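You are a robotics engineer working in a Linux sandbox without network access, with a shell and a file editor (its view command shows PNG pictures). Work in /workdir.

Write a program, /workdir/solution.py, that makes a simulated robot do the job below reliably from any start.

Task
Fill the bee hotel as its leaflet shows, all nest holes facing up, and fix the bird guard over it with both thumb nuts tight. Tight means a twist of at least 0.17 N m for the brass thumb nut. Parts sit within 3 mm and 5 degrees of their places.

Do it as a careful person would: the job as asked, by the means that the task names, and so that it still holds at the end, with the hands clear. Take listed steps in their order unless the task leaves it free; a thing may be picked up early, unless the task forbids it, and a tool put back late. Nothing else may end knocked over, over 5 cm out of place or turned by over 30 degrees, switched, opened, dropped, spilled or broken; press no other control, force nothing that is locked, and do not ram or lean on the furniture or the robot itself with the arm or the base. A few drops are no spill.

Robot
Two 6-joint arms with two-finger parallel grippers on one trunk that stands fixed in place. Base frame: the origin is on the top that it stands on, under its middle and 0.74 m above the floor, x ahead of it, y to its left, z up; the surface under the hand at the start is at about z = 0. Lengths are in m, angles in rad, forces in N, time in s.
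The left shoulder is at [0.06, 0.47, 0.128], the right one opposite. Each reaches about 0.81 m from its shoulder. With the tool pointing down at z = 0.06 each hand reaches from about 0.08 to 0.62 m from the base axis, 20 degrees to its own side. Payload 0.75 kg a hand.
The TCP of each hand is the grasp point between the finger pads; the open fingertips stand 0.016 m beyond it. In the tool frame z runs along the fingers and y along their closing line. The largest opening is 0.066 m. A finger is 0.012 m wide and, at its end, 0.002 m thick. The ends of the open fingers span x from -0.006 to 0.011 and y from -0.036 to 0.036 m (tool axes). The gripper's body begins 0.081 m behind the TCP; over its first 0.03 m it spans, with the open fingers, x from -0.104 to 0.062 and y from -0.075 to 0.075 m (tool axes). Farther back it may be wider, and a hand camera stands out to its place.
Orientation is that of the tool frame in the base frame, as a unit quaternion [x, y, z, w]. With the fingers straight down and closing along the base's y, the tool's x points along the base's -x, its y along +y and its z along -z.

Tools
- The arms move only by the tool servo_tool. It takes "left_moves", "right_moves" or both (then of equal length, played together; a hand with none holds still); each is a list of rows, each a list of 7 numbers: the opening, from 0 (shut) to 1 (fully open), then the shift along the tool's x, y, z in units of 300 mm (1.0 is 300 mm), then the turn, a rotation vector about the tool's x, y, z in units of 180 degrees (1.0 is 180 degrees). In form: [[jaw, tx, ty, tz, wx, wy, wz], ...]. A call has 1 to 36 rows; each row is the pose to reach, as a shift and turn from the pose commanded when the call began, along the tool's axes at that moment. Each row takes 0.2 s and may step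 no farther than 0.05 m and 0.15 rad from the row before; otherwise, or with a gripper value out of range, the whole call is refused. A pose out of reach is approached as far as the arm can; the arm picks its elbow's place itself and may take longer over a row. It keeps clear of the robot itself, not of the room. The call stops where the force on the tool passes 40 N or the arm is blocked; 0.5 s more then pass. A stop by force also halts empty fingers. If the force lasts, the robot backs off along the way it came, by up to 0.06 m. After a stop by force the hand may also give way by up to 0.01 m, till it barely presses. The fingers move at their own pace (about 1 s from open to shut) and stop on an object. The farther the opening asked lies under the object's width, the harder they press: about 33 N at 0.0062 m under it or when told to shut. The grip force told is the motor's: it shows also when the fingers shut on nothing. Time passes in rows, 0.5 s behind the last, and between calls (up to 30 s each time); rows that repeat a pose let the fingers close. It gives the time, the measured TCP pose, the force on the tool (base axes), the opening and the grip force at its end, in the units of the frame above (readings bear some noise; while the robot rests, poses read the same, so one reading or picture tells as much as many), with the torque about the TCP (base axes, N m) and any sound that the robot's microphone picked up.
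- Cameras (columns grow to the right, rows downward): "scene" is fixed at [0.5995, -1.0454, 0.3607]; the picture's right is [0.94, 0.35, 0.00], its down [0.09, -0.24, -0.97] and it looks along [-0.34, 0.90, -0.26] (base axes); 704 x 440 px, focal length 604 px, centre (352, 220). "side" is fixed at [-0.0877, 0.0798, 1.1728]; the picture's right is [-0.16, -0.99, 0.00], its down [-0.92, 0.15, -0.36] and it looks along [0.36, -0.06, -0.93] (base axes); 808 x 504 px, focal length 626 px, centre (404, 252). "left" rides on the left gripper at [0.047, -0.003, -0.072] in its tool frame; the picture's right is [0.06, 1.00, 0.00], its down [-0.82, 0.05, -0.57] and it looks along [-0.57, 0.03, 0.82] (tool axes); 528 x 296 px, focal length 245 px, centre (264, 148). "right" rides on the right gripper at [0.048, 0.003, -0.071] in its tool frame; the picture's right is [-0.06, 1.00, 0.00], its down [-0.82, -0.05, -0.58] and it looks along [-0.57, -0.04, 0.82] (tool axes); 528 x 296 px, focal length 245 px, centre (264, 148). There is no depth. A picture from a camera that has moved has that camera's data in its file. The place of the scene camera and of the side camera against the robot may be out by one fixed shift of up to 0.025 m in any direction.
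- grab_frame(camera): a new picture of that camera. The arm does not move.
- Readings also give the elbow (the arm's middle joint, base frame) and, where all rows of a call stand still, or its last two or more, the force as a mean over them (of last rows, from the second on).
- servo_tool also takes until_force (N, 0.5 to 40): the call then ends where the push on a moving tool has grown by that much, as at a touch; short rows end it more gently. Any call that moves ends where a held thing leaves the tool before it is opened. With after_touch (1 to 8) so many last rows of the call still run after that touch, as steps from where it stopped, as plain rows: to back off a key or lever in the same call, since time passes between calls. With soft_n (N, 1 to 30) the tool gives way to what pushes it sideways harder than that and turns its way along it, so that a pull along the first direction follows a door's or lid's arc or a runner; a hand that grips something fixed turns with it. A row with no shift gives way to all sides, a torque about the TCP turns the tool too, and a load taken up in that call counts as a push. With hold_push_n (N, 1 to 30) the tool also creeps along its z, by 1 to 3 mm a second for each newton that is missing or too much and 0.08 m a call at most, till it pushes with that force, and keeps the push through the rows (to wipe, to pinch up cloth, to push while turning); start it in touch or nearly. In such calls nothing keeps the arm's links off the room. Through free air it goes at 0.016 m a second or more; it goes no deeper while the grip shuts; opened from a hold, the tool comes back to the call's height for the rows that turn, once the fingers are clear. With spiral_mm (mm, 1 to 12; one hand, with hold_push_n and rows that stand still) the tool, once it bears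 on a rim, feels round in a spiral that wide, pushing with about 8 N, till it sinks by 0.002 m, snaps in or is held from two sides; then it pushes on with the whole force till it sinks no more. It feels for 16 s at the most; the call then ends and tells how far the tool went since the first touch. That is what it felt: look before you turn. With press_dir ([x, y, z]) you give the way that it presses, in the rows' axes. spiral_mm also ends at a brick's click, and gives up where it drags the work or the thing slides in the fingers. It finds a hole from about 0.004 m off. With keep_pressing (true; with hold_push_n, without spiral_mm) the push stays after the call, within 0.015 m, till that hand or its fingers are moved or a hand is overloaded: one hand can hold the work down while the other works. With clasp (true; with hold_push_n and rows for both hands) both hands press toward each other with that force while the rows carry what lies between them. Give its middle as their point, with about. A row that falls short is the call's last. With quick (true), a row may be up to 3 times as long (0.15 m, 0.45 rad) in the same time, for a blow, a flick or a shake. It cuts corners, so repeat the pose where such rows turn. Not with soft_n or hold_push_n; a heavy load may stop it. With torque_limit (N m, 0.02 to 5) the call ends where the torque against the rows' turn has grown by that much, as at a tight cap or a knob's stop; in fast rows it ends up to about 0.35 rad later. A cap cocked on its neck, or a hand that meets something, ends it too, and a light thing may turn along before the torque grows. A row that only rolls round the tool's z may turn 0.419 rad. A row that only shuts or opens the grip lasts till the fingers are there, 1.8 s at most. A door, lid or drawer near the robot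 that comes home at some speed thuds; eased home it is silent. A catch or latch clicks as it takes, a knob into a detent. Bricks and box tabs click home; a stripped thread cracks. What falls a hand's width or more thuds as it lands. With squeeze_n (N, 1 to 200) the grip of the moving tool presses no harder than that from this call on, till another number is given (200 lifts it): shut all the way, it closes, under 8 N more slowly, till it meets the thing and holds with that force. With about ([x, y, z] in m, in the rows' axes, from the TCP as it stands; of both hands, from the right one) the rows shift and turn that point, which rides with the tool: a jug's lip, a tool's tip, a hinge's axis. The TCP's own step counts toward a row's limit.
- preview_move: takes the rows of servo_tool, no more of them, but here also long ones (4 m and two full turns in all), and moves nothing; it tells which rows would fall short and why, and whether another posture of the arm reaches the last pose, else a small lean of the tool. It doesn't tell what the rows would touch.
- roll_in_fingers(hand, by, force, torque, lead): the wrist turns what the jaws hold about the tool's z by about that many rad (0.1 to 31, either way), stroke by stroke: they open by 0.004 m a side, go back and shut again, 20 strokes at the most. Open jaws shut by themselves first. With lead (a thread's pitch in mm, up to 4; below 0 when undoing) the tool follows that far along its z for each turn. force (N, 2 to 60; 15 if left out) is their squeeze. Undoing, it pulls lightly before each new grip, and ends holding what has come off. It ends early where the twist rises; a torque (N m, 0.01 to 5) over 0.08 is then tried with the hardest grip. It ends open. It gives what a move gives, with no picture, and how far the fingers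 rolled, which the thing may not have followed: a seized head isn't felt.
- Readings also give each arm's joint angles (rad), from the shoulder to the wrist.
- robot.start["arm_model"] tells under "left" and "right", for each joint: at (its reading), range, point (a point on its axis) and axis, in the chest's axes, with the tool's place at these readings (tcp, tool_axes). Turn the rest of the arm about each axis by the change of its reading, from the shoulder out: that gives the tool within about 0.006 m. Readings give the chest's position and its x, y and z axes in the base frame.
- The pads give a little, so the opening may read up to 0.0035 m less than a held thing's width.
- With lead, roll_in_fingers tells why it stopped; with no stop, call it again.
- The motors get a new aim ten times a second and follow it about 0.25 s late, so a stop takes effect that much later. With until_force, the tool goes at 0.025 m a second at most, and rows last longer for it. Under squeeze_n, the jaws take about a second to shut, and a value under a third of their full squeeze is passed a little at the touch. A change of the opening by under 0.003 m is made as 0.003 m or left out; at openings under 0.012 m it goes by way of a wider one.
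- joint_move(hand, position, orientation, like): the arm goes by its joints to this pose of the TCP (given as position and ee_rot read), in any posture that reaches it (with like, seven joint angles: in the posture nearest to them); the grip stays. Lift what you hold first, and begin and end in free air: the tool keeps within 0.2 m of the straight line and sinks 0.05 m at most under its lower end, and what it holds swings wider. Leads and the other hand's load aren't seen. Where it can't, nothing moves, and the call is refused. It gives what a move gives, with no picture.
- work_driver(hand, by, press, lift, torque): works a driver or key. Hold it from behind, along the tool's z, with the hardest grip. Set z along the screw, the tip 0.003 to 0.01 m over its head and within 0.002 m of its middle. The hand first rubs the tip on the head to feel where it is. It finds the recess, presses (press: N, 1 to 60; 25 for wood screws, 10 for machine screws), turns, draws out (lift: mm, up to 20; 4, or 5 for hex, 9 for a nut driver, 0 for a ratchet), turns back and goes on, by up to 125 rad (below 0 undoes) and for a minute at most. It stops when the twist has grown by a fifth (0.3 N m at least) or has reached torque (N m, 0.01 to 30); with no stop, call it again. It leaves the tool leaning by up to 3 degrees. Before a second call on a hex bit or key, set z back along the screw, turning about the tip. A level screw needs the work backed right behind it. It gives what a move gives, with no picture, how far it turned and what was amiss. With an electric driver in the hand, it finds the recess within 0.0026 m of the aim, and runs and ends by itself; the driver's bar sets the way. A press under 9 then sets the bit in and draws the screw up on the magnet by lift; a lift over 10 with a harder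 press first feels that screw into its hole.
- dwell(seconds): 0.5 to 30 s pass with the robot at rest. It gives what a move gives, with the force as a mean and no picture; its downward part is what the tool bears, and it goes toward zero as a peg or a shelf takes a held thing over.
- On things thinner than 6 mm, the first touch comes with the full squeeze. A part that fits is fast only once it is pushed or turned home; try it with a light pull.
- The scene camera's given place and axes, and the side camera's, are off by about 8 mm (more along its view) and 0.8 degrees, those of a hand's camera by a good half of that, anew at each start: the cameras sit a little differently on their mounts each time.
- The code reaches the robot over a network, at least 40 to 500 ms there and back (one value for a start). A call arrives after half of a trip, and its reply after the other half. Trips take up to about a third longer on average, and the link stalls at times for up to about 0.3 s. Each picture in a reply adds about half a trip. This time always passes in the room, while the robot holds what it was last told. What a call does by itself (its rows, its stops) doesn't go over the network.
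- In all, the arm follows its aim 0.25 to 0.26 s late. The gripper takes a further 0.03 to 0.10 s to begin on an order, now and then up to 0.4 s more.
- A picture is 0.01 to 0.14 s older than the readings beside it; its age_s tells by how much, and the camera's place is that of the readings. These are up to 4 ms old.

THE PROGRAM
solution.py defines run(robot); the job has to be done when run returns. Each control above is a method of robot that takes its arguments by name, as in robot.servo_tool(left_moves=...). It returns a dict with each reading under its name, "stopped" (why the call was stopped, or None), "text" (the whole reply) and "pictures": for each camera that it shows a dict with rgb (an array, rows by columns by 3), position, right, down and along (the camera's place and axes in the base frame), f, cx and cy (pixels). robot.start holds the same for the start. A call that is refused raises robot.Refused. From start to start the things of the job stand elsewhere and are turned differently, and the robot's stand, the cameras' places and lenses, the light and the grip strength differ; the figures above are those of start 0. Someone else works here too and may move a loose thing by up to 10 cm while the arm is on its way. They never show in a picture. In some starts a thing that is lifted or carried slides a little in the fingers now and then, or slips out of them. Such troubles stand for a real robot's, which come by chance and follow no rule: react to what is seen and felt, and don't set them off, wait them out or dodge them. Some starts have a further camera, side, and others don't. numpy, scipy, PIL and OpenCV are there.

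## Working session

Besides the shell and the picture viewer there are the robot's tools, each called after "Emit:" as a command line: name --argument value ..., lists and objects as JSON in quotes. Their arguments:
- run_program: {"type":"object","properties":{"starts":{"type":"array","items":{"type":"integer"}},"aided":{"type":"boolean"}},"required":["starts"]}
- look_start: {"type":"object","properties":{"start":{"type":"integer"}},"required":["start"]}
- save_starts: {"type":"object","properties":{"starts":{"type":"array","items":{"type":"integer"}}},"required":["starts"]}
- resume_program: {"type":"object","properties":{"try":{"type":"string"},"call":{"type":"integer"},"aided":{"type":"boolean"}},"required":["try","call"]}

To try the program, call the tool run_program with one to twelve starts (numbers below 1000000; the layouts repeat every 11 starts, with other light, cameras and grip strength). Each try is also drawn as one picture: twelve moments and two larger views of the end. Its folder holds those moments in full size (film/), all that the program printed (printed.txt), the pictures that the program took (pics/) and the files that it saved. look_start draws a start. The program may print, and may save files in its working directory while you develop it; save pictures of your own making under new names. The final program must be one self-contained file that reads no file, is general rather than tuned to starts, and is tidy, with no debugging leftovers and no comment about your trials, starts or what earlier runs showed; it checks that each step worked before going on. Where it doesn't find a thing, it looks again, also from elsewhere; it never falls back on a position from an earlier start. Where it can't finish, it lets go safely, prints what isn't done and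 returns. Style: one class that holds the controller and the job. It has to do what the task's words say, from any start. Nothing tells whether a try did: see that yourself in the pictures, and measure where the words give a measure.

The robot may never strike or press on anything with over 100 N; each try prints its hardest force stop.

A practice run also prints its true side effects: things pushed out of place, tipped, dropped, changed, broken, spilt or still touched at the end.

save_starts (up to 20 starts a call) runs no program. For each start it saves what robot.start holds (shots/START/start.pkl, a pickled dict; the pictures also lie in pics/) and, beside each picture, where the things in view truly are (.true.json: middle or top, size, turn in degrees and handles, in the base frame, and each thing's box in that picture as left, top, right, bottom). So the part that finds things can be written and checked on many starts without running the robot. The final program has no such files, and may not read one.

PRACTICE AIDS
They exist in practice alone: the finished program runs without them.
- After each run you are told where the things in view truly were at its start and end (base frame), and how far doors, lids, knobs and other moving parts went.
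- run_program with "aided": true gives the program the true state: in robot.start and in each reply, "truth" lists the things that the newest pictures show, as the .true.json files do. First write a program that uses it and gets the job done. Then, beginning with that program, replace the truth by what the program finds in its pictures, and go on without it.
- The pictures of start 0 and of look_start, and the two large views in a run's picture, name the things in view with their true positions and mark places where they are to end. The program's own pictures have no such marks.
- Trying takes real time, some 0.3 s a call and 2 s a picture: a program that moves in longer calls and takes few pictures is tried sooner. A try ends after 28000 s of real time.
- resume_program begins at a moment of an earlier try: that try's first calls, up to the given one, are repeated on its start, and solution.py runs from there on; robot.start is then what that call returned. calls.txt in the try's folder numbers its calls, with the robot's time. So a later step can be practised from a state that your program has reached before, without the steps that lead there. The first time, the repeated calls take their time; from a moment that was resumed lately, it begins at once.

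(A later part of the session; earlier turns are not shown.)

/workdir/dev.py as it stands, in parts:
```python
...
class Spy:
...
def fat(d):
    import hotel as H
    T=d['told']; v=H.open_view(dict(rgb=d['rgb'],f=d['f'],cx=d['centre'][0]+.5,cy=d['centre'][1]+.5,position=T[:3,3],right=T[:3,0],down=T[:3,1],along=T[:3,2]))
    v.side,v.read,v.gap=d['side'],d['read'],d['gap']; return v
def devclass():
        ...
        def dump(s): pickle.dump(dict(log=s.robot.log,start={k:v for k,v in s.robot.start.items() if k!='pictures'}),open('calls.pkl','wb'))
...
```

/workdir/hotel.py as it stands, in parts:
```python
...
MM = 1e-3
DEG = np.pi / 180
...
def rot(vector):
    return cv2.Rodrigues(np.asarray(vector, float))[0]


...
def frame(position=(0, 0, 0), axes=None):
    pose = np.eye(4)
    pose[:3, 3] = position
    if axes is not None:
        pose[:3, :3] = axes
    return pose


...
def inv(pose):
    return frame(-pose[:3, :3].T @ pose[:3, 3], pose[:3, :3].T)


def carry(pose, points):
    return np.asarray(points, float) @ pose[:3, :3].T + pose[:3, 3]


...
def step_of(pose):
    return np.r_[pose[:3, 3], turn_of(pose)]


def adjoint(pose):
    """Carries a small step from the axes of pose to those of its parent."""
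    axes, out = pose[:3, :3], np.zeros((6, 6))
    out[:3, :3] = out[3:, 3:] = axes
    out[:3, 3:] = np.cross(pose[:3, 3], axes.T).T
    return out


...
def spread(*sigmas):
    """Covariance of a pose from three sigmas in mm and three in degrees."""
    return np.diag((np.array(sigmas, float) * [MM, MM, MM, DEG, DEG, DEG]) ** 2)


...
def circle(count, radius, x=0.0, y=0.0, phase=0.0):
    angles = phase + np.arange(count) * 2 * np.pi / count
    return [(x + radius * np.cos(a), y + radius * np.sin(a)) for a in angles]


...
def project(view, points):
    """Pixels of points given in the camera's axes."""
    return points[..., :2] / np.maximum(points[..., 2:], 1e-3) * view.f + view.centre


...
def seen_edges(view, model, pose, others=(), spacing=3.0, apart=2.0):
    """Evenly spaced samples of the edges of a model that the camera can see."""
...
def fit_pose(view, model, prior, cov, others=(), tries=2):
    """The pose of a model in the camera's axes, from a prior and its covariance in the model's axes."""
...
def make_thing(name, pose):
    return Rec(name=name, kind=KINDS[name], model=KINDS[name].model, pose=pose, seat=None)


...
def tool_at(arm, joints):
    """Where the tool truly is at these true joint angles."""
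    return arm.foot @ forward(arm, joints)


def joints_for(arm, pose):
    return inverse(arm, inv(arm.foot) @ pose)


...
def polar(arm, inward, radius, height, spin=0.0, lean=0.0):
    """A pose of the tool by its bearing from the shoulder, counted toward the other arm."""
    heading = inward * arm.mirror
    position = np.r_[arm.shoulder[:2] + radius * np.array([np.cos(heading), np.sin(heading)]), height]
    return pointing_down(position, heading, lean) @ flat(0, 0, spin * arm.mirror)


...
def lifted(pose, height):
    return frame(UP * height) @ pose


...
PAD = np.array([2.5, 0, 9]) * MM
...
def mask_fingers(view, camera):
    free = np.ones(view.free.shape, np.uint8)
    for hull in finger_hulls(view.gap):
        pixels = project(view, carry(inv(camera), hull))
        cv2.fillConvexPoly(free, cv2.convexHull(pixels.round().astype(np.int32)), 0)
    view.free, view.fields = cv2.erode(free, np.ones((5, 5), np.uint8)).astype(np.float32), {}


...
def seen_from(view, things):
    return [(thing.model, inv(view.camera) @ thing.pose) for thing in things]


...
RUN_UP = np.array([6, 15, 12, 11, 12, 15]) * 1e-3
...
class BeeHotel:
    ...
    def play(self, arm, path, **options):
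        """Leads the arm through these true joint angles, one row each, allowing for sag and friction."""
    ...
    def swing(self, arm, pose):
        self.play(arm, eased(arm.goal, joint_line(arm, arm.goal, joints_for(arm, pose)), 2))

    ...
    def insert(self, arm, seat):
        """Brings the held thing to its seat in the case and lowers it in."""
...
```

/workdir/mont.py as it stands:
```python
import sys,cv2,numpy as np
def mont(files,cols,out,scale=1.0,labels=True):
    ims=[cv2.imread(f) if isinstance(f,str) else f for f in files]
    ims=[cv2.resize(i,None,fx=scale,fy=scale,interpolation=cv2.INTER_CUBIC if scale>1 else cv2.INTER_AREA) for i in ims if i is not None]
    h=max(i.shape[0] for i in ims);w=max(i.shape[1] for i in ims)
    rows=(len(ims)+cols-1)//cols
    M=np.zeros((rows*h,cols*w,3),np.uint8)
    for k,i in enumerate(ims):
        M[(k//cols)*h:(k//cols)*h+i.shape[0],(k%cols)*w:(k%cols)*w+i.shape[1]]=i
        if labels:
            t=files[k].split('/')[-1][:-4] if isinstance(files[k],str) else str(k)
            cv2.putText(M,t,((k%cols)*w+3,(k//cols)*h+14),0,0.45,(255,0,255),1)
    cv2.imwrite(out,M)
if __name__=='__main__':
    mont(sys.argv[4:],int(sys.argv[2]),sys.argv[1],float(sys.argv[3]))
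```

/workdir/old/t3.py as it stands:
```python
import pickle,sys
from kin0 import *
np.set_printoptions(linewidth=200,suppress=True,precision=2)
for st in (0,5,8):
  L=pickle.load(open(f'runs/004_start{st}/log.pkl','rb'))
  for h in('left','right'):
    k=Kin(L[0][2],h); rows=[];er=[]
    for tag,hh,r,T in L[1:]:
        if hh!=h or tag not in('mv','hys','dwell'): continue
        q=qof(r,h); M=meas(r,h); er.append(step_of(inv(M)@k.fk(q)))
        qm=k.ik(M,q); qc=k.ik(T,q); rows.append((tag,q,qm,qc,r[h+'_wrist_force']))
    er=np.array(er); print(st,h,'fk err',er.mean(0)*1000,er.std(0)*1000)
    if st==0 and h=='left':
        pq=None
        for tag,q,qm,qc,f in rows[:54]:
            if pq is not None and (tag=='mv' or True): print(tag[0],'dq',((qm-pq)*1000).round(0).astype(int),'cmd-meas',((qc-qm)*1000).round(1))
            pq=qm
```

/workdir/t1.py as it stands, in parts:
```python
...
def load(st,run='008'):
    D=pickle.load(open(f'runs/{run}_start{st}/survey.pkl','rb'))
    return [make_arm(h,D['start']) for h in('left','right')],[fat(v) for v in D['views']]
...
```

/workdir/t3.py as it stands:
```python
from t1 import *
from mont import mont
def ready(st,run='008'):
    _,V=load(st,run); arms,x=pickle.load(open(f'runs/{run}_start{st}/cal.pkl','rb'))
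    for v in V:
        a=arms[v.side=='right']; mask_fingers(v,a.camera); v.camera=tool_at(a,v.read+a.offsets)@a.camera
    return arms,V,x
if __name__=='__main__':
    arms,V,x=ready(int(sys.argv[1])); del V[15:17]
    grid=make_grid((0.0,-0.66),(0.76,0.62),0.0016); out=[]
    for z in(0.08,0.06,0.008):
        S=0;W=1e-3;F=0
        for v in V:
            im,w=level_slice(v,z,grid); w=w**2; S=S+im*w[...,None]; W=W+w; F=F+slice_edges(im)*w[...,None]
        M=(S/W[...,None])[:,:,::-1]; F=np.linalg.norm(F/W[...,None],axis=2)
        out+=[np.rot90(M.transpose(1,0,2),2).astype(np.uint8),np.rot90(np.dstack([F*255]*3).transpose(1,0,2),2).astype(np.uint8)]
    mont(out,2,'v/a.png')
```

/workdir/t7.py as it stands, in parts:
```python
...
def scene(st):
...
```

```bash
cd /workdir && ls runs/009_start8 runs/009_start8/film runs/009_start8/pics | head -60; ls runs; cat lay.py t7.py
```

```text
runs/009_start8:
calls.pkl
calls.txt
film
film.png
log.txt
pics
printed.txt
solution.py
state_0.pkl
state_1.pkl
state_2.pkl
state_3.pkl
state_4.pkl
vw

runs/009_start8/film:
00_0s.png
01_16s.png
02_40s.png
03_59s.png
04_82s.png
05_100s.png
06_154s.png
07_182s.png
08_229s.png
09_271s.png
10_342s.png
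11_400s.png

runs/009_start8/pics:
000_left.json
000_left.png
000_right.json
000_right.png
000_scene.json
000_scene.png
000_side.json
000_side.png
008_left.json
008_left.png
010_left.json
010_left.png
013_left.json
013_left.png
015_left.json
015_left.png
017_left.json
017_left.png
020_left.json
020_left.png
022_left.json
022_left.png
025_left.json
025_left.png
027_left.json
027_left.png
029_left.json
029_left.png
032_left.json
002_start0
003_start1
004_start0
004_start5
004_start8
005_start8
006_start8
007_start8
008_start0
008_start1
008_start10
008_start2
008_start3
008_start4
008_start5
008_start6
008_start7
008_start8
008_start9
009_start0
009_start5
009_start8
import json,glob,cv2,numpy as np
from mont import mont
def truth(st):
    T={}
    for f in glob.glob(f'shots/{st}/pics/*.true.json'):
        for t in json.load(open(f))['things']: T[(t['name'],tuple(t['centre']))]=t
    return list(T.values())
if __name__=='__main__':
  ims=[]
  for st in range(11):
    im=np.full((330,520,3),255,np.uint8); s=400
    P=lambda x,y:(int(260-y*s),int(300-x*s))
    for y in(.47,-.47):
        cv2.circle(im,P(.06,y),int(.1*s),(0,0,0),1); cv2.circle(im,P(.06,y),int(.553*s),(200,200,200),1)
    cv2.circle(im,P(0,0),int(.055*s),(0,0,0),1)
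    for t in truth(st):
        c=t['centre'];a=np.radians(t['yaw']);w,h=t['size'][:2]
        pts=[P(c[0]+i*w/2*np.cos(a)-j*h/2*np.sin(a),c[1]+i*w/2*np.sin(a)+j*h/2*np.cos(a)) for i,j in((1,1),(1,-1),(-1,-1),(-1,1))]
        cv2.polylines(im,[np.array(pts)],True,(255,0,0),1)
        n=t['name'].replace('drilled ','').replace('tube holder','red')
        if 'case' in n: cv2.line(im,P(c[0],c[1]),P(c[0]-.11*np.sin(a),c[1]+.11*np.cos(a)),(0,150,0),2)
        elif 'tube' not in n: cv2.putText(im,n[:4],P(c[0],c[1]+.02),0,.35,(0,0,255),1)
    ims.append(im)
  mont(ims,3,'v/a.png')
from t3 import *
import os
W=[k for k,v in KINDS.items() if k not in('case','tube','leaflet') for _ in range(v.count)]
def scene(st):
    f=f'runs/008_start{st}/scene.pkl'
    if not os.path.exists(f):
        arms,V,x=ready(st); del V[15:17]; K=[make_thing('case',flat(*x[:3]))]+find_leaflet(V); K+=find_things(V,W,K)[0]
        pickle.dump([(t.name,t.pose) for t in K],open(f,'wb'))
    arms,x=pickle.load(open(f'runs/008_start{st}/cal.pkl','rb')); T=[make_thing(*t) for t in pickle.load(open(f,'rb'))]
    rack=[t for t in T if t.name=='rack'][0]
    T+=[make_thing('tube',rack.pose@flat(x*MM,0,0,0.005)) for x in(-63,-21,21,63)]
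    return arms,T
if __name__=='__main__':
  for st in map(int,sys.argv[1:]):
    arms,T=scene(st); case=T[0]; fix=Rec(model=fixtures_shape(arms),pose=np.eye(4)); s=''; t0=time.time()
    steps=FILLING+[('tube',seat(i*12.5,-32+j*12.5,0,18)) for i in(-1,1) for j in(-1,1)]+[('guard',seat(0,0,0,POST))]+[('nut',seat(i*103,0,0,124)) for i in(-1,1)]
    for name,S in steps:
        t=[t for t in T if t.name==name and t.seat is None][0]; P=solids([u for u in T if u is not t]+[fix]); G=case.pose@S
        rise=max(t.kind.entry+0.008,0.1)-S[2,3]; s+=' '+name[:4]+':'
        for a in arms:
            p=plan_move(a,t,turned_ways(G,t.kind.folds),rise,P)
            if p: s+='%s%.0f(%.1f)'%(a.side[0].upper(),np.arccos(min(1,-p.grip[2,2]))/DEG,p.cost)
        t.pose=G; t.seat=S
    print(st,T[1].name,T[1].pose[:2,3].round(2),'%.0fs'%(time.time()-t0),s)
```

```bash
cd /workdir && cat > sv.py <<'EOF'
"""show saved views: python sv.py RUN n n n [-s scale] [-r raw] [-b x0,y0,x1,y1]"""
import sys,pickle,cv2,numpy as np,glob
import hotel as H
from dev import fat
from mont import mont
def loadv(run,n):
    d=pickle.load(open(f'runs/{run}/vw/{int(n):04d}.pkl','rb')); v=fat(d); v.camera=d['camera']; v.mount=d['mount']; H.mask_fingers(v,v.mount)
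    T=[H.make_thing(a,b) for a,b,c in d['things']]
    if d['held']: T[d['held']].pose=v.camera@H.inv(v.mount)@d['hold']
    v.things=T; v.held=T[d['held']] if d['held'] else None
    return v
def draw(v,s=2,raw=False,box=None,things=None):
    im=cv2.resize(v.rgb[:,:,::-1].astype(np.uint8),None,fx=s,fy=s,interpolation=cv2.INTER_CUBIC)
    T=v.things if things is None else things
    if not raw:
      for t in T:
        e=H.seen_edges(v,t.model,H.inv(v.camera)@t.pose,H.seen_from(v,[u for u in T if u is not t]),spacing=3,apart=0)
        for u in (e.pixels+0.5)*s-0.5: cv2.circle(im,tuple(np.round(u*16).astype(int).tolist()),11,(255,0,255) if t is not getattr(v,'held',None) else (255,128,0),-1,cv2.LINE_AA,4)
    if box is not None: im=im[max(0,int(box[1]*s)):int(box[3]*s),max(0,int(box[0]*s)):int(box[2]*s)]
    return im
if __name__=='__main__':
    import argparse
    p=argparse.ArgumentParser(); p.add_argument('run'); p.add_argument('n',nargs='+'); p.add_argument('-s',type=float,default=1.5); p.add_argument('-r',action='store_true'); p.add_argument('-b'); p.add_argument('-c',type=int,default=2); p.add_argument('-o',default='v/a.png')
    a=p.parse_args(); box=a.b and [float(x) for x in a.b.split(',')]
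    ims=[]
    for n in a.n:
        im=draw(loadv(a.run,n),a.s,a.r,box).copy(); cv2.putText(im,n,(3,14),0,.5,(0,0,255),1); ims.append(im)
    mont(ims,min(a.c,len(ims)),a.o,labels=False)
EOF
python sv.py 009_start5 92 95 104 110 -r
```

```text
(no output)
```

View /workdir/v/a.png

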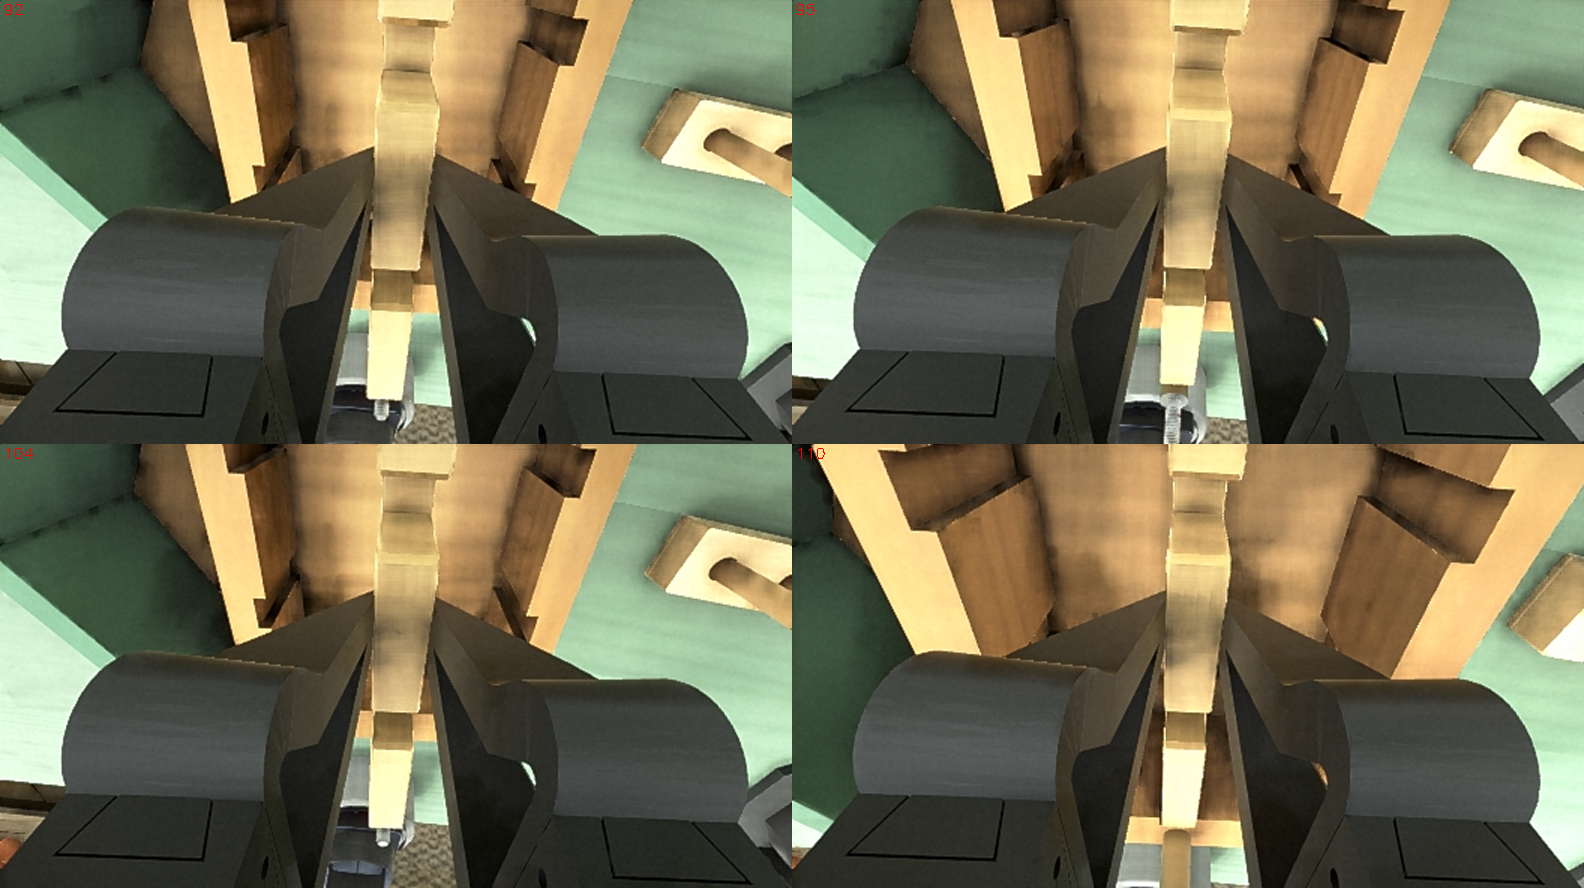

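```bash
cd /workdir && cat > t8.py <<'EOF'
from sv import *
from hotel import *
np.set_printoptions(linewidth=200,suppress=True,precision=2)
U=np.array([1e3,1e3,1e3,57.3,57.3,57.3])
for run,ns in (('009_start5',(92,95,104,110)),('009_start8',(86,89,95,101,114,117,126,129,133,136,139,142,149,152))):
  for n in ns:
    v=loadv(run,n); c=v.things[0]; h=v.held
    f=fit_pose(v,c.model,inv(v.camera)@c.pose,spread(4,4,4,1,1,1),seen_from(v,v.things[1:]),3)
    lever=adjoint(inv(inv(v.mount@inv(v.camera))@np.eye(4))) 
    hold=v.mount@inv(v.camera)@h.pose; lever=adjoint(inv(hold)@frame(PAD))
    g=fit_pose(v,h.model,inv(v.camera)@h.pose,lever@spread(3,.5,3,.6,8,.6)@lever.T,tries=5)
    rel=inv(f.pose)@g.pose
    L=93.5 if 'long' in h.name else 61.5
    print(run,n,'case',round(f.match,2),step_of(inv(c.pose)@v.camera@f.pose)*U,'held',round(g.match,2),step_of(inv(h.pose)@v.camera@g.pose)*U,'ends',(carry(rel,np.array([[-L,0,0],[L,0,0]])*MM)*1e3).round(1).tolist())
EOF
python t8.py
```

```text
009_start5 92 case 0.91 [-0.36  0.14 -0.18 -0.01 -0.04  0.01] held 0.85 [ 0.03 -0.04  0.02 -0.   -0.03  0.09] ends [[-92.7, -0.4, 75.2], [94.3, -0.3, 75.3]]
009_start5 95 case 0.92 [-0.34 -0.08 -0.1  -0.08  0.09  0.05] held 0.81 [ 3.25  0.03  0.01  0.18 -4.06 -0.04] ends [[-92.8, -0.7, 52.5], [93.7, -1.1, 66.5]]
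009_start5 104 case 0.89 [-0.13  0.11 -0.01  0.03 -0.07  0.04] held 0.84 [ 0.24 -0.04  0.15 -0.15 -0.22  0.18] ends [[-93.2, -0.3, 75.3], [93.8, 0.2, 76.4]]
009_start5 110 case 0.88 [-0.06  0.27  0.21 -0.1   0.    0.13] held 0.9 [ 0.32  0.4   0.36  0.2  -0.22  0.47] ends [[-93.7, 0.6, 13.3], [93.3, -0.0, 15.1]]
009_start8 86 case 0.9 [-0.04  0.04 -0.26 -0.07  0.   -0.  ] held 0.84 [-0.18 -0.26  0.05 -0.32  0.25  0.34] ends [[93.2, 0.7, 75.6], [-93.8, -1.2, 75.4]]
009_start8 89 case 0.91 [-0.03 -0.15  0.13 -0.13  0.01 -0.  ] held 0.83 [ 3.91  0.06  0.09  0.09 -5.16 -0.13] ends [[93.4, -0.2, 53.4], [-93.2, -0.2, 65.8]]
009_start8 95 case 0.89 [-1.64 -0.9   0.02  0.02 -0.02 -0.18] held 0.73 [-0.15 -0.15 -0.47 -0.1   0.02  0.13] ends [[94.5, 1.4, 75.4], [-92.5, -0.0, 74.6]]
009_start8 101 case 0.9 [-1.66 -1.06  0.15 -0.18  0.12 -0.2 ] held 0.81 [ 0.    0.61  0.9   0.56  0.52 -0.14] ends [[95.2, -0.2, 13.9], [-91.8, -0.4, 11.9]]
009_start8 114 case 0.0 [ 0.  0. -0.  0.  0.  0.] held 0.94 [  4.05   0.19 -12.21  -0.01  -0.5   -0.22] ends [[461.6, -8.0, 2.2], [350.1, 44.0, 3.1]]
009_start8 117 case 0.83 [-0.21 -0.75  0.26 -0.34 -0.1  -0.31] held 0.86 [-1.97 -0.06 -2.33  0.1   8.49 -0.61] ends [[-32.8, 62.1, 106.1], [-32.9, -59.4, 87.1]]
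009_start8 126 case 0.84 [ 0.18  0.28 -0.1   0.02 -0.01  0.05] held 0.91 [ 0.44 -0.14 -5.74 -0.   -2.91 -0.59] ends [[-30.9, 60.0, 64.5], [-31.8, -62.8, 71.4]]
009_start8 129 case 0.86 [ 0.13  0.36 -0.23  0.03 -0.03 -0.04] held 0.95 [ 20.58  -0.11  -2.45   0.01 -13.37   0.26] ends [[-30.9, 47.3, 40.2], [-31.9, -71.2, 73.0]]
009_start8 133 case 0.93 [ 0.25  0.34  0.08 -0.   -0.09 -0.02] held 0.91 [13.96  0.13  0.88  0.04 -6.22  0.51] ends [[-32.0, 46.9, 69.0], [-30.8, -75.3, 82.8]]
009_start8 136 case 0.91 [ 0.02  0.36 -0.19 -0.01 -0.03 -0.02] held 0.81 [ 7.91  0.08 -2.23 -0.06 -8.14 -0.41] ends [[-31.9, 52.7, 45.7], [-31.7, -67.2, 73.0]]
009_start8 139 case 0.91 [ 0.17  0.29  0.16  0.   -0.08 -0.02] held 0.79 [ 0.84  0.03 -0.12  0.   -2.1   0.07] ends [[-32.5, 60.6, 73.3], [-32.3, -62.4, 78.0]]
009_start8 142 case 0.91 [ 0.01  0.54  0.08  0.   -0.09  0.01] held 0.74 [ 6.42  0.08 -4.46  0.01 -5.78 -0.23] ends [[-31.0, 62.0, 53.5], [-32.7, -60.3, 66.6]]
009_start8 149 case 0.91 [ 0.2   0.58 -0.01  0.01 -0.03  0.02] held 0.79 [ 2.85 -0.13 -0.13  0.01 -3.08  0.04] ends [[-32.6, 58.2, 72.1], [-32.2, -64.6, 79.0]]
009_start8 152 case 0.91 [ 0.33  0.54 -0.07  0.01 -0.15 -0.02] held 0.84 [ 9.41  0.17 -1.99  0.01 -2.15  0.31] ends [[-33.1, 55.6, 58.4], [-32.2, -67.1, 66.0]]
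```

```bash
cd /workdir && cat > t9.py <<'EOF'
from t7 import *
from sv import draw
from mont import mont
# side-on crops of a named part in survey views
name=sys.argv[1]; out=[]
for st in range(11):
    arms,T=scene(st); _,V,x=ready(st)
    for t in T:
        if t.name!=name: continue
        for v in V:
            P=inv(v.camera)@t.pose; c=np.concatenate(t.model.hulls); u=project(v,carry(P,c))
            if (u>3).all() and (u<v.size-3).all():
                e=inv(P)[:3,3]; d=np.linalg.norm(e); side=abs(e[1])/d
                n=len(seen_edges(v,t.model,P,seen_from(v,[o for o in T if o is not t]),apart=0).index); 
                out.append((side**2*n/d,st,v,np.r_[u.min(0)-6,u.max(0)+6],t))
out.sort(key=lambda o:-o[0]); ims=[]
for s,st,v,b,t in out[:6]:
    k=500/(b[2:]-b[:2]).max(); ims.append(draw(v,k,True,b,[t]))
mont(ims,3,'v/a.png',labels=False)
EOF
cat t3.py | head -30; time python t9.py 'long divider'
```

```text
from t1 import *
from mont import mont
def ready(st,run='008'):
    _,V=load(st,run); arms,x=pickle.load(open(f'runs/{run}_start{st}/cal.pkl','rb'))
    for v in V:
        a=arms[v.side=='right']; mask_fingers(v,a.camera); v.camera=tool_at(a,v.read+a.offsets)@a.camera
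    return arms,V,x
if __name__=='__main__':
    arms,V,x=ready(int(sys.argv[1])); del V[15:17]
    grid=make_grid((0.0,-0.66),(0.76,0.62),0.0016); out=[]
    for z in(0.08,0.06,0.008):
        S=0;W=1e-3;F=0
        for v in V:
            im,w=level_slice(v,z,grid); w=w**2; S=S+im*w[...,None]; W=W+w; F=F+slice_edges(im)*w[...,None]
        M=(S/W[...,None])[:,:,::-1]; F=np.linalg.norm(F/W[...,None],axis=2)
        out+=[np.rot90(M.transpose(1,0,2),2).astype(np.uint8),np.rot90(np.dstack([F*255]*3).transpose(1,0,2),2).astype(np.uint8)]
    mont(out,2,'v/a.png')
real	0m1.149s
user	0m1.023s
sys	0m0.234s
```

View /workdir/v/a.png

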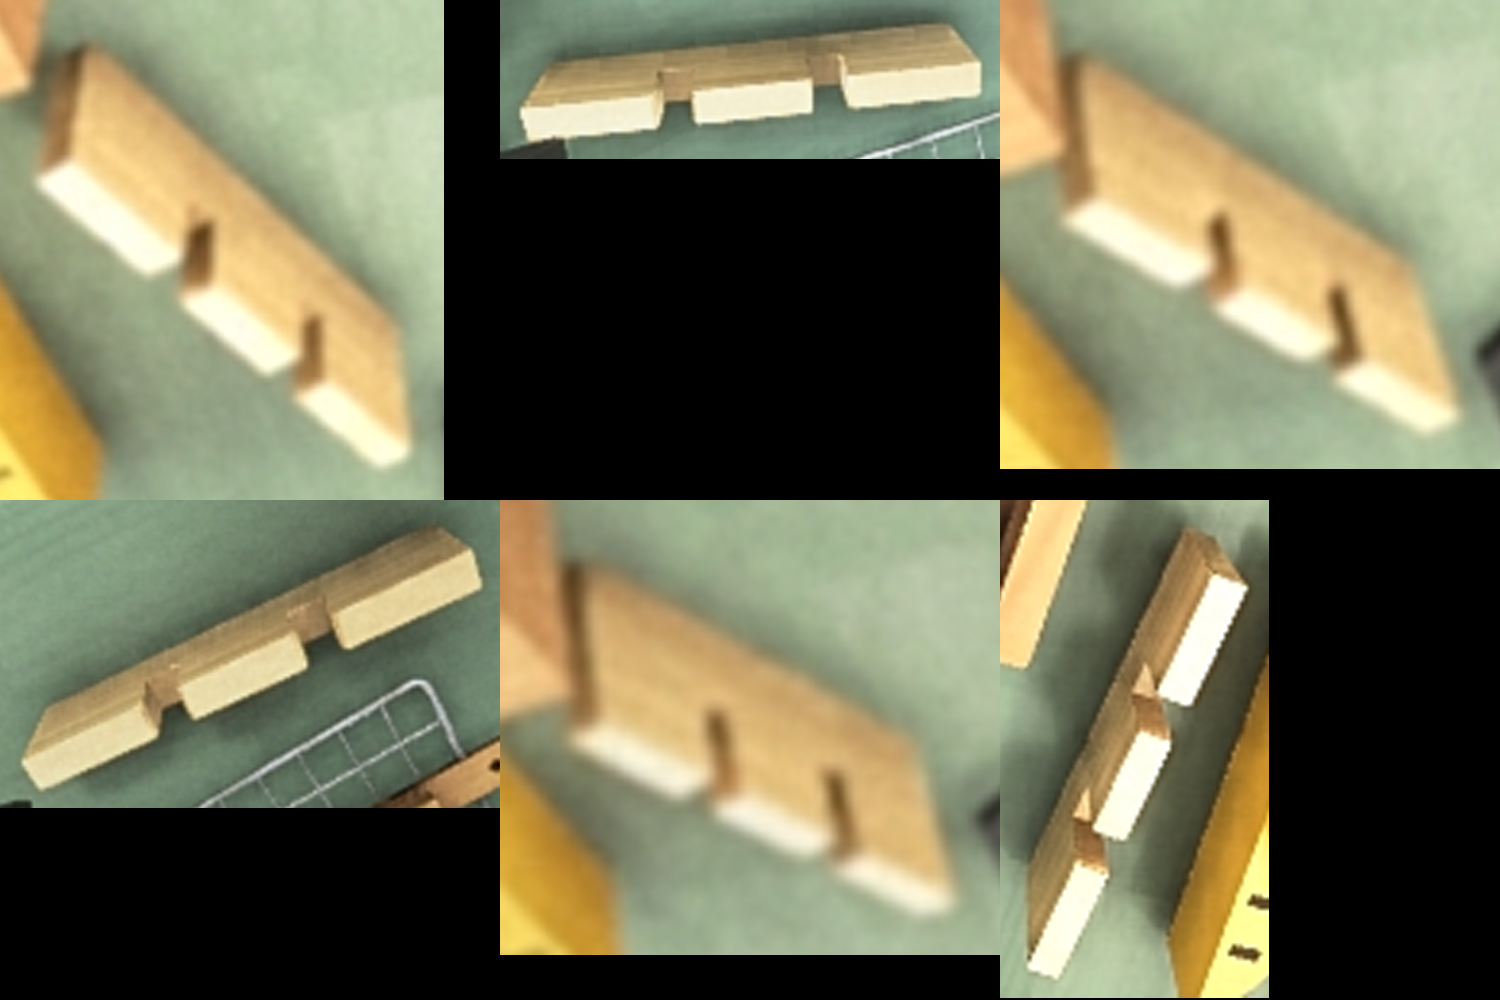

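```bash
cd /workdir
cat > solution.py <<'EOF'
import sys,traceback
sys.path.insert(0,'/workdir')
from hotel import *
from dev import *
def run(robot):
    Dev,resumed=devclass(); B=resumed(robot,'/workdir/runs/009_start5/state_0.pkl')
    rng=np.random.default_rng(0); out=[]
    P={'a':(1,1,.7,.4,.15,0,0),'b':(1,1,.5,0,0),'c':(1,1,.66,.33,0,0),'d':(1,1,0,0),'e':(1,1,.8,.6,.4,.2,0,0)}
    try:
      for arm,r,lean in((B.arms[0],0.51,0),(B.arms[1],0.54,15)):
        pose=polar(arm,20*DEG,r,0.17,0.5,lean*DEG); B.swing(arm,lifted(pose,.05)); B.swing(arm,pose); target=joints_for(arm,pose)
        for scale in(1,2):
          for k,p in P.items():
            way=joints_for(arm,lifted(pose,0.012))-target
            way=scale*np.maximum(np.abs(way),RUN_UP)*np.where(np.abs(way)>RUN_UP/2,np.sign(way),[1,-1,1,-1,1,1])
            for i in range(9):
                arm.trim=rng.normal(size=6)*1e-3
                B.play(arm,[target+way*s for s in p]); a=arm.read+arm.offsets; b=None
                if i%3==2:
                    B.play(arm,[target+np.array([0,s,0,0,0,0]) for s in (.006,.012,.012)]); b=arm.read+arm.offsets
                out.append((arm.side,scale,k,i,target,arm.trim,a,b,way))
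        B.swing(arm,polar(arm,-10*DEG,0.24,0.29))
    except Exception: print(traceback.format_exc()[-600:])
    pickle.dump(out,open('ru.pkl','wb'))
EOF
tail -3 runs/009_start5/calls.txt; sed -n 70,73p runs/009_start5/calls.txt
```

```text
208 391.0 s servo_tool
209 391.2 s grab_frame
210 393.6 s servo_tool
70 111.0 s servo_tool
71 114.5 s servo_tool
72 142.5 s servo_tool
73 145.8 s servo_tool
```

Emit:
resume_program --try "009_start5" --call 71

```text
start 5: the program ran to its end; ended at 611 s after 246 calls; force stops 0; side effects: none; picture: runs/010_start5/film.png
truly, at the start (base frame, m): bee hotel case middle [0.266, 0.047, 0.069], turned 6.0 degrees; long divider middle [0.25, 0.341, 0.03], turned -85.0 degrees; short divider middle [0.407, -0.165, 0.03], turned -122.0 degrees; short divider middle [0.341, -0.319, 0.03], turned -72.0 degrees; drilled oak block middle [0.233, -0.368, 0.04], turned -5.0 degrees; tube holder middle [0.495, -0.132, 0.038], turned 28.0 degrees; drilled birch log middle [0.674, -0.132, 0.04], turned -141.0 degrees; bamboo bundle middle [0.456, 0.103, 0.04], turned 85.0 degrees; drilled blue block middle [0.39, -0.456, 0.04], turned 180.0 degrees; reed bundle middle [0.525, -0.317, 0.04], turned -10.0 degrees; card nest tube middle [0.271, -0.166, 0.047], turned -92.0 degrees; card nest tube middle [0.27, -0.208, 0.047], turned -92.0 degrees; card nest tube middle [0.269, -0.25, 0.047], turned -92.0 degrees; card nest tube middle [0.268, -0.292, 0.047], turned -92.0 degrees; lacewing loft middle [0.325, 0.296, 0.042], turned -95.0 degrees; bird guard middle [0.445, 0.309, 0.01], turned -91.0 degrees
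truly, at the end (base frame, m): bee hotel case middle [0.266, 0.047, 0.069], turned 6.0 degrees; long divider middle [0.25, 0.341, 0.03], turned -85.0 degrees; short divider middle [0.407, -0.165, 0.03], turned -122.0 degrees; short divider middle [0.341, -0.319, 0.03], turned -72.0 degrees; drilled oak block middle [0.233, -0.368, 0.04], turned -5.0 degrees; tube holder middle [0.495, -0.132, 0.038], turned 28.0 degrees; drilled birch log middle [0.674, -0.132, 0.04], turned -141.0 degrees; bamboo bundle middle [0.456, 0.103, 0.04], turned 85.0 degrees; drilled blue block middle [0.39, -0.456, 0.04], turned 180.0 degrees; reed bundle middle [0.525, -0.317, 0.04], turned -10.0 degrees; card nest tube middle [0.271, -0.166, 0.047], turned -92.0 degrees; card nest tube middle [0.27, -0.208, 0.047], turned -92.0 degrees; card nest tube middle [0.269, -0.25, 0.047], turned -92.0 degrees; card nest tube middle [0.268, -0.292, 0.047], turned -92.0 degrees; lacewing loft middle [0.325, 0.296, 0.042], turned -95.0 degrees; bird guard middle [0.445, 0.309, 0.01], turned -91.0 degrees
```

```bash
cd /workdir && cat > t10.py <<'EOF'
import pickle,numpy as np,sys
from hotel import *
np.set_printoptions(linewidth=200,suppress=True,precision=2)
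O=pickle.load(open(f'runs/{sys.argv[1]}/ru.pkl','rb')); S=pickle.load(open('runs/009_start5/state_0.pkl','rb')); A={a['side']:Rec(**a) for a in S['arms']}
keys=[]
for o in O:
    if o[:3] not in keys: keys.append(o[:3])
for k in keys:
    R=[o for o in O if o[:3]==k][1:]; a=A[k[0]]; pt=np.array([0,0,.06])
    def pos(q):
        p=carry(tool_at(a,q),pt); return rot((0,0,-R[0][4][0]))@p
    E=np.array([o[6]-o[4]-o[5] for o in R])*1e3; M=np.array([pos(o[6])-pos(o[4]+o[5]) for o in R])*1e3
    D=np.array([pos(o[7])-pos(o[6]) for o in R if o[7] is not None])*1e3; J=np.array([o[7]-o[6] for o in R if o[7] is not None])*1e3
    print(k,'jsd',E.std(0).round(1),'mean',M.mean(0).round(1),'sd',M.std(0),'dip',D.mean(0).round(1),D.std(0).round(1),np.abs(J).max(0).round(1))
print(O[0][8]*1e3,O[-1][8]*1e3/2)
EOF
python t10.py 010_start5
```

```text
('left', 1, 'a') jsd [1.  3.  6.  1.2 4.9 2.3] mean [ 0.4  0.3 -3.5] sd [0.52 0.4  0.56] dip [-1.1 -0.2 -8.1] [0.5 0.2 1.7] [ 2.  20.3  2.6  3.   5.1  3. ]
('left', 1, 'b') jsd [1.1 2.6 5.6 1.1 5.2 1.7] mean [-0.4  0.8 -2.5] sd [0.73 0.46 1.31] dip [-0.1 -0.3 -7.4] [0.5 0.1 1. ] [ 0.8 17.4  6.5  0.   2.8  0.9]
('left', 1, 'c') jsd [1.1 3.3 6.9 2.  6.3 2.8] mean [ 0.8  0.8 -2.8] sd [0.6  0.64 1.1 ] dip [-1.   0.1 -8.3] [0.7 0.1 1.1] [ 2.2 16.5 15.4  5.  13.1  3.2]
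('left', 1, 'd') jsd [1.1 2.2 3.6 1.4 2.7 3.4] mean [ 0.4  1.2 -3.3] sd [0.27 0.84 0.58] dip [-0.4 -0.4 -7.9] [0.3 0.2 1.4] [ 1.3 17.5 12.4  0.   9.5  7.7]
('left', 1, 'e') jsd [1.5 2.3 3.5 1.8 3.3 3.6] mean [ 0.7  0.7 -3.8] sd [0.56 0.57 0.9 ] dip [-0.1 -0.2 -6.5] [0.1 0.3 1. ] [ 1.4 17.3  5.9  0.   6.   1.4]
('left', 2, 'a') jsd [1.1 4.3 6.5 0.9 3.9 2.1] mean [ 0.8  0.4 -3.4] sd [0.52 0.52 0.75] dip [-0.5  0.1 -7.5] [0.2 0.6 0.6] [ 1.4 16.1  3.   4.   2.5  3.4]
('left', 2, 'b') jsd [1.2 4.4 9.  2.3 6.1 2.2] mean [ 0.2  0.9 -3.7] sd [0.82 0.58 0.96] dip [-0.4  0.2 -8.4] [0.5 0.3 1.2] [ 1.2 17.6  4.3  5.   5.3  3.1]
('left', 2, 'c') jsd [1.9 2.8 5.9 1.4 4.  2.3] mean [ 0.1  0.7 -3.1] sd [0.73 0.72 0.71] dip [-0.6 -0.1 -8.6] [0.5 0.2 0.7] [ 2.3 18.6  8.2  5.   4.1  3.3]
('left', 2, 'd') jsd [1.  4.3 8.5 2.3 4.9 2.9] mean [-0.1  1.4 -3. ] sd [0.8  0.75 0.83] dip [-0.6  0.2 -8.3] [0.3 0.4 0.5] [ 2.3 17.6  2.9  5.   2.4  3.4]
('left', 2, 'e') jsd [1.3 1.5 2.4 1.5 2.1 3.3] mean [ 0.5  1.3 -4. ] sd [0.26 0.6  0.81] dip [-0.1 -0.1 -7.4] [0.3 0.  0.8] [ 0.3 11.4 10.   0.   8.7  1.8]
('right', 1, 'a') jsd [1.5 3.2 3.4 2.4 3.1 2.7] mean [ 0.6 -0.4 -3. ] sd [0.29 0.89 0.8 ] dip [-0.1  0.2 -8.7] [0.2 1.  0.9] [ 1.  17.5  4.1  7.   5.5  7.1]
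('right', 1, 'b') jsd [2.  3.9 4.2 2.3 2.4 2.7] mean [ 1.3 -0.7 -3.5] sd [0.73 0.92 1.23] dip [-0.3 -0.5 -8.5] [0.4 0.3 0.5] [ 1.4 17.   3.4  0.5  4.3  9.4]
('right', 1, 'c') jsd [1.6 2.9 4.4 2.  2.8 2.1] mean [ 0.8 -0.6 -3.7] sd [0.68 0.79 1.57] dip [-0.4 -0.  -7.2] [0.4 0.1 1.9] [ 0.6 16.5  4.1  2.2  2.6  0.6]
('right', 1, 'd') jsd [1.7 4.6 6.5 1.1 5.4 1.7] mean [ 0.5 -1.8 -3.2] sd [0.77 0.78 0.99] dip [-1.2  0.  -9. ] [0.2 0.1 1.7] [ 0.3 21.2  2.7  0.1  6.3  0.3]
('right', 1, 'e') jsd [1.5 2.6 2.8 1.5 3.4 4.3] mean [ 0.8 -0.7 -3.4] sd [0.29 0.62 0.87] dip [-0.3 -0.2 -7.9] [0.5 0.4 0.9] [ 2.3 15.5  4.8  2.1  4.3  1.3]
('right', 2, 'a') jsd [1.4 2.9 5.  3.9 4.4 3.2] mean [ 1.  -1.3 -2.4] sd [0.63 0.6  0.4 ] dip [-0.4  0.3 -8.5] [0.3 0.5 1. ] [ 1.2 14.9  9.6  7.1 11.1  7.2]
('right', 2, 'b') jsd [1.7 2.9 3.5 3.4 2.6 3.5] mean [ 0.5 -0.5 -3.1] sd [0.92 0.45 0.61] dip [-0.4  0.1 -7.8] [0.1 0.2 0.8] [ 3.9 13.2 10.2  9.  10.   3.9]
('right', 2, 'c') jsd [1.5 2.6 5.5 2.5 4.5 2.9] mean [ 0.4 -0.3 -3.1] sd [0.84 0.66 0.66] dip [ 0.1 -0.1 -7.9] [0.5 0.1 0.8] [ 0.9 15.9  4.   2.3  6.1 10. ]
('right', 2, 'd') jsd [2.4 2.8 4.2 2.3 2.4 2.7] mean [ 0.8 -0.5 -2.8] sd [0.63 0.97 0.92] dip [-0.1 -0.2 -7.9] [0.3 0.1 0.2] [ 0.7 12.5  9.6  0.7  8.9  2.3]
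('right', 2, 'e') jsd [2.  3.3 4.  2.7 3.7 3.7] mean [ 0.8 -0.7 -3.3] sd [0.48 0.57 0.84] dip [-0.5  0.  -7.7] [0.7 0.1 0.9] [ 2.9 15.2  6.1  7.   2.   7.3]
[  6.   -15.   -49.31 -11.    43.97  15.  ] [  6.   -15.   -39.44 -11.    39.78  15.  ]
```

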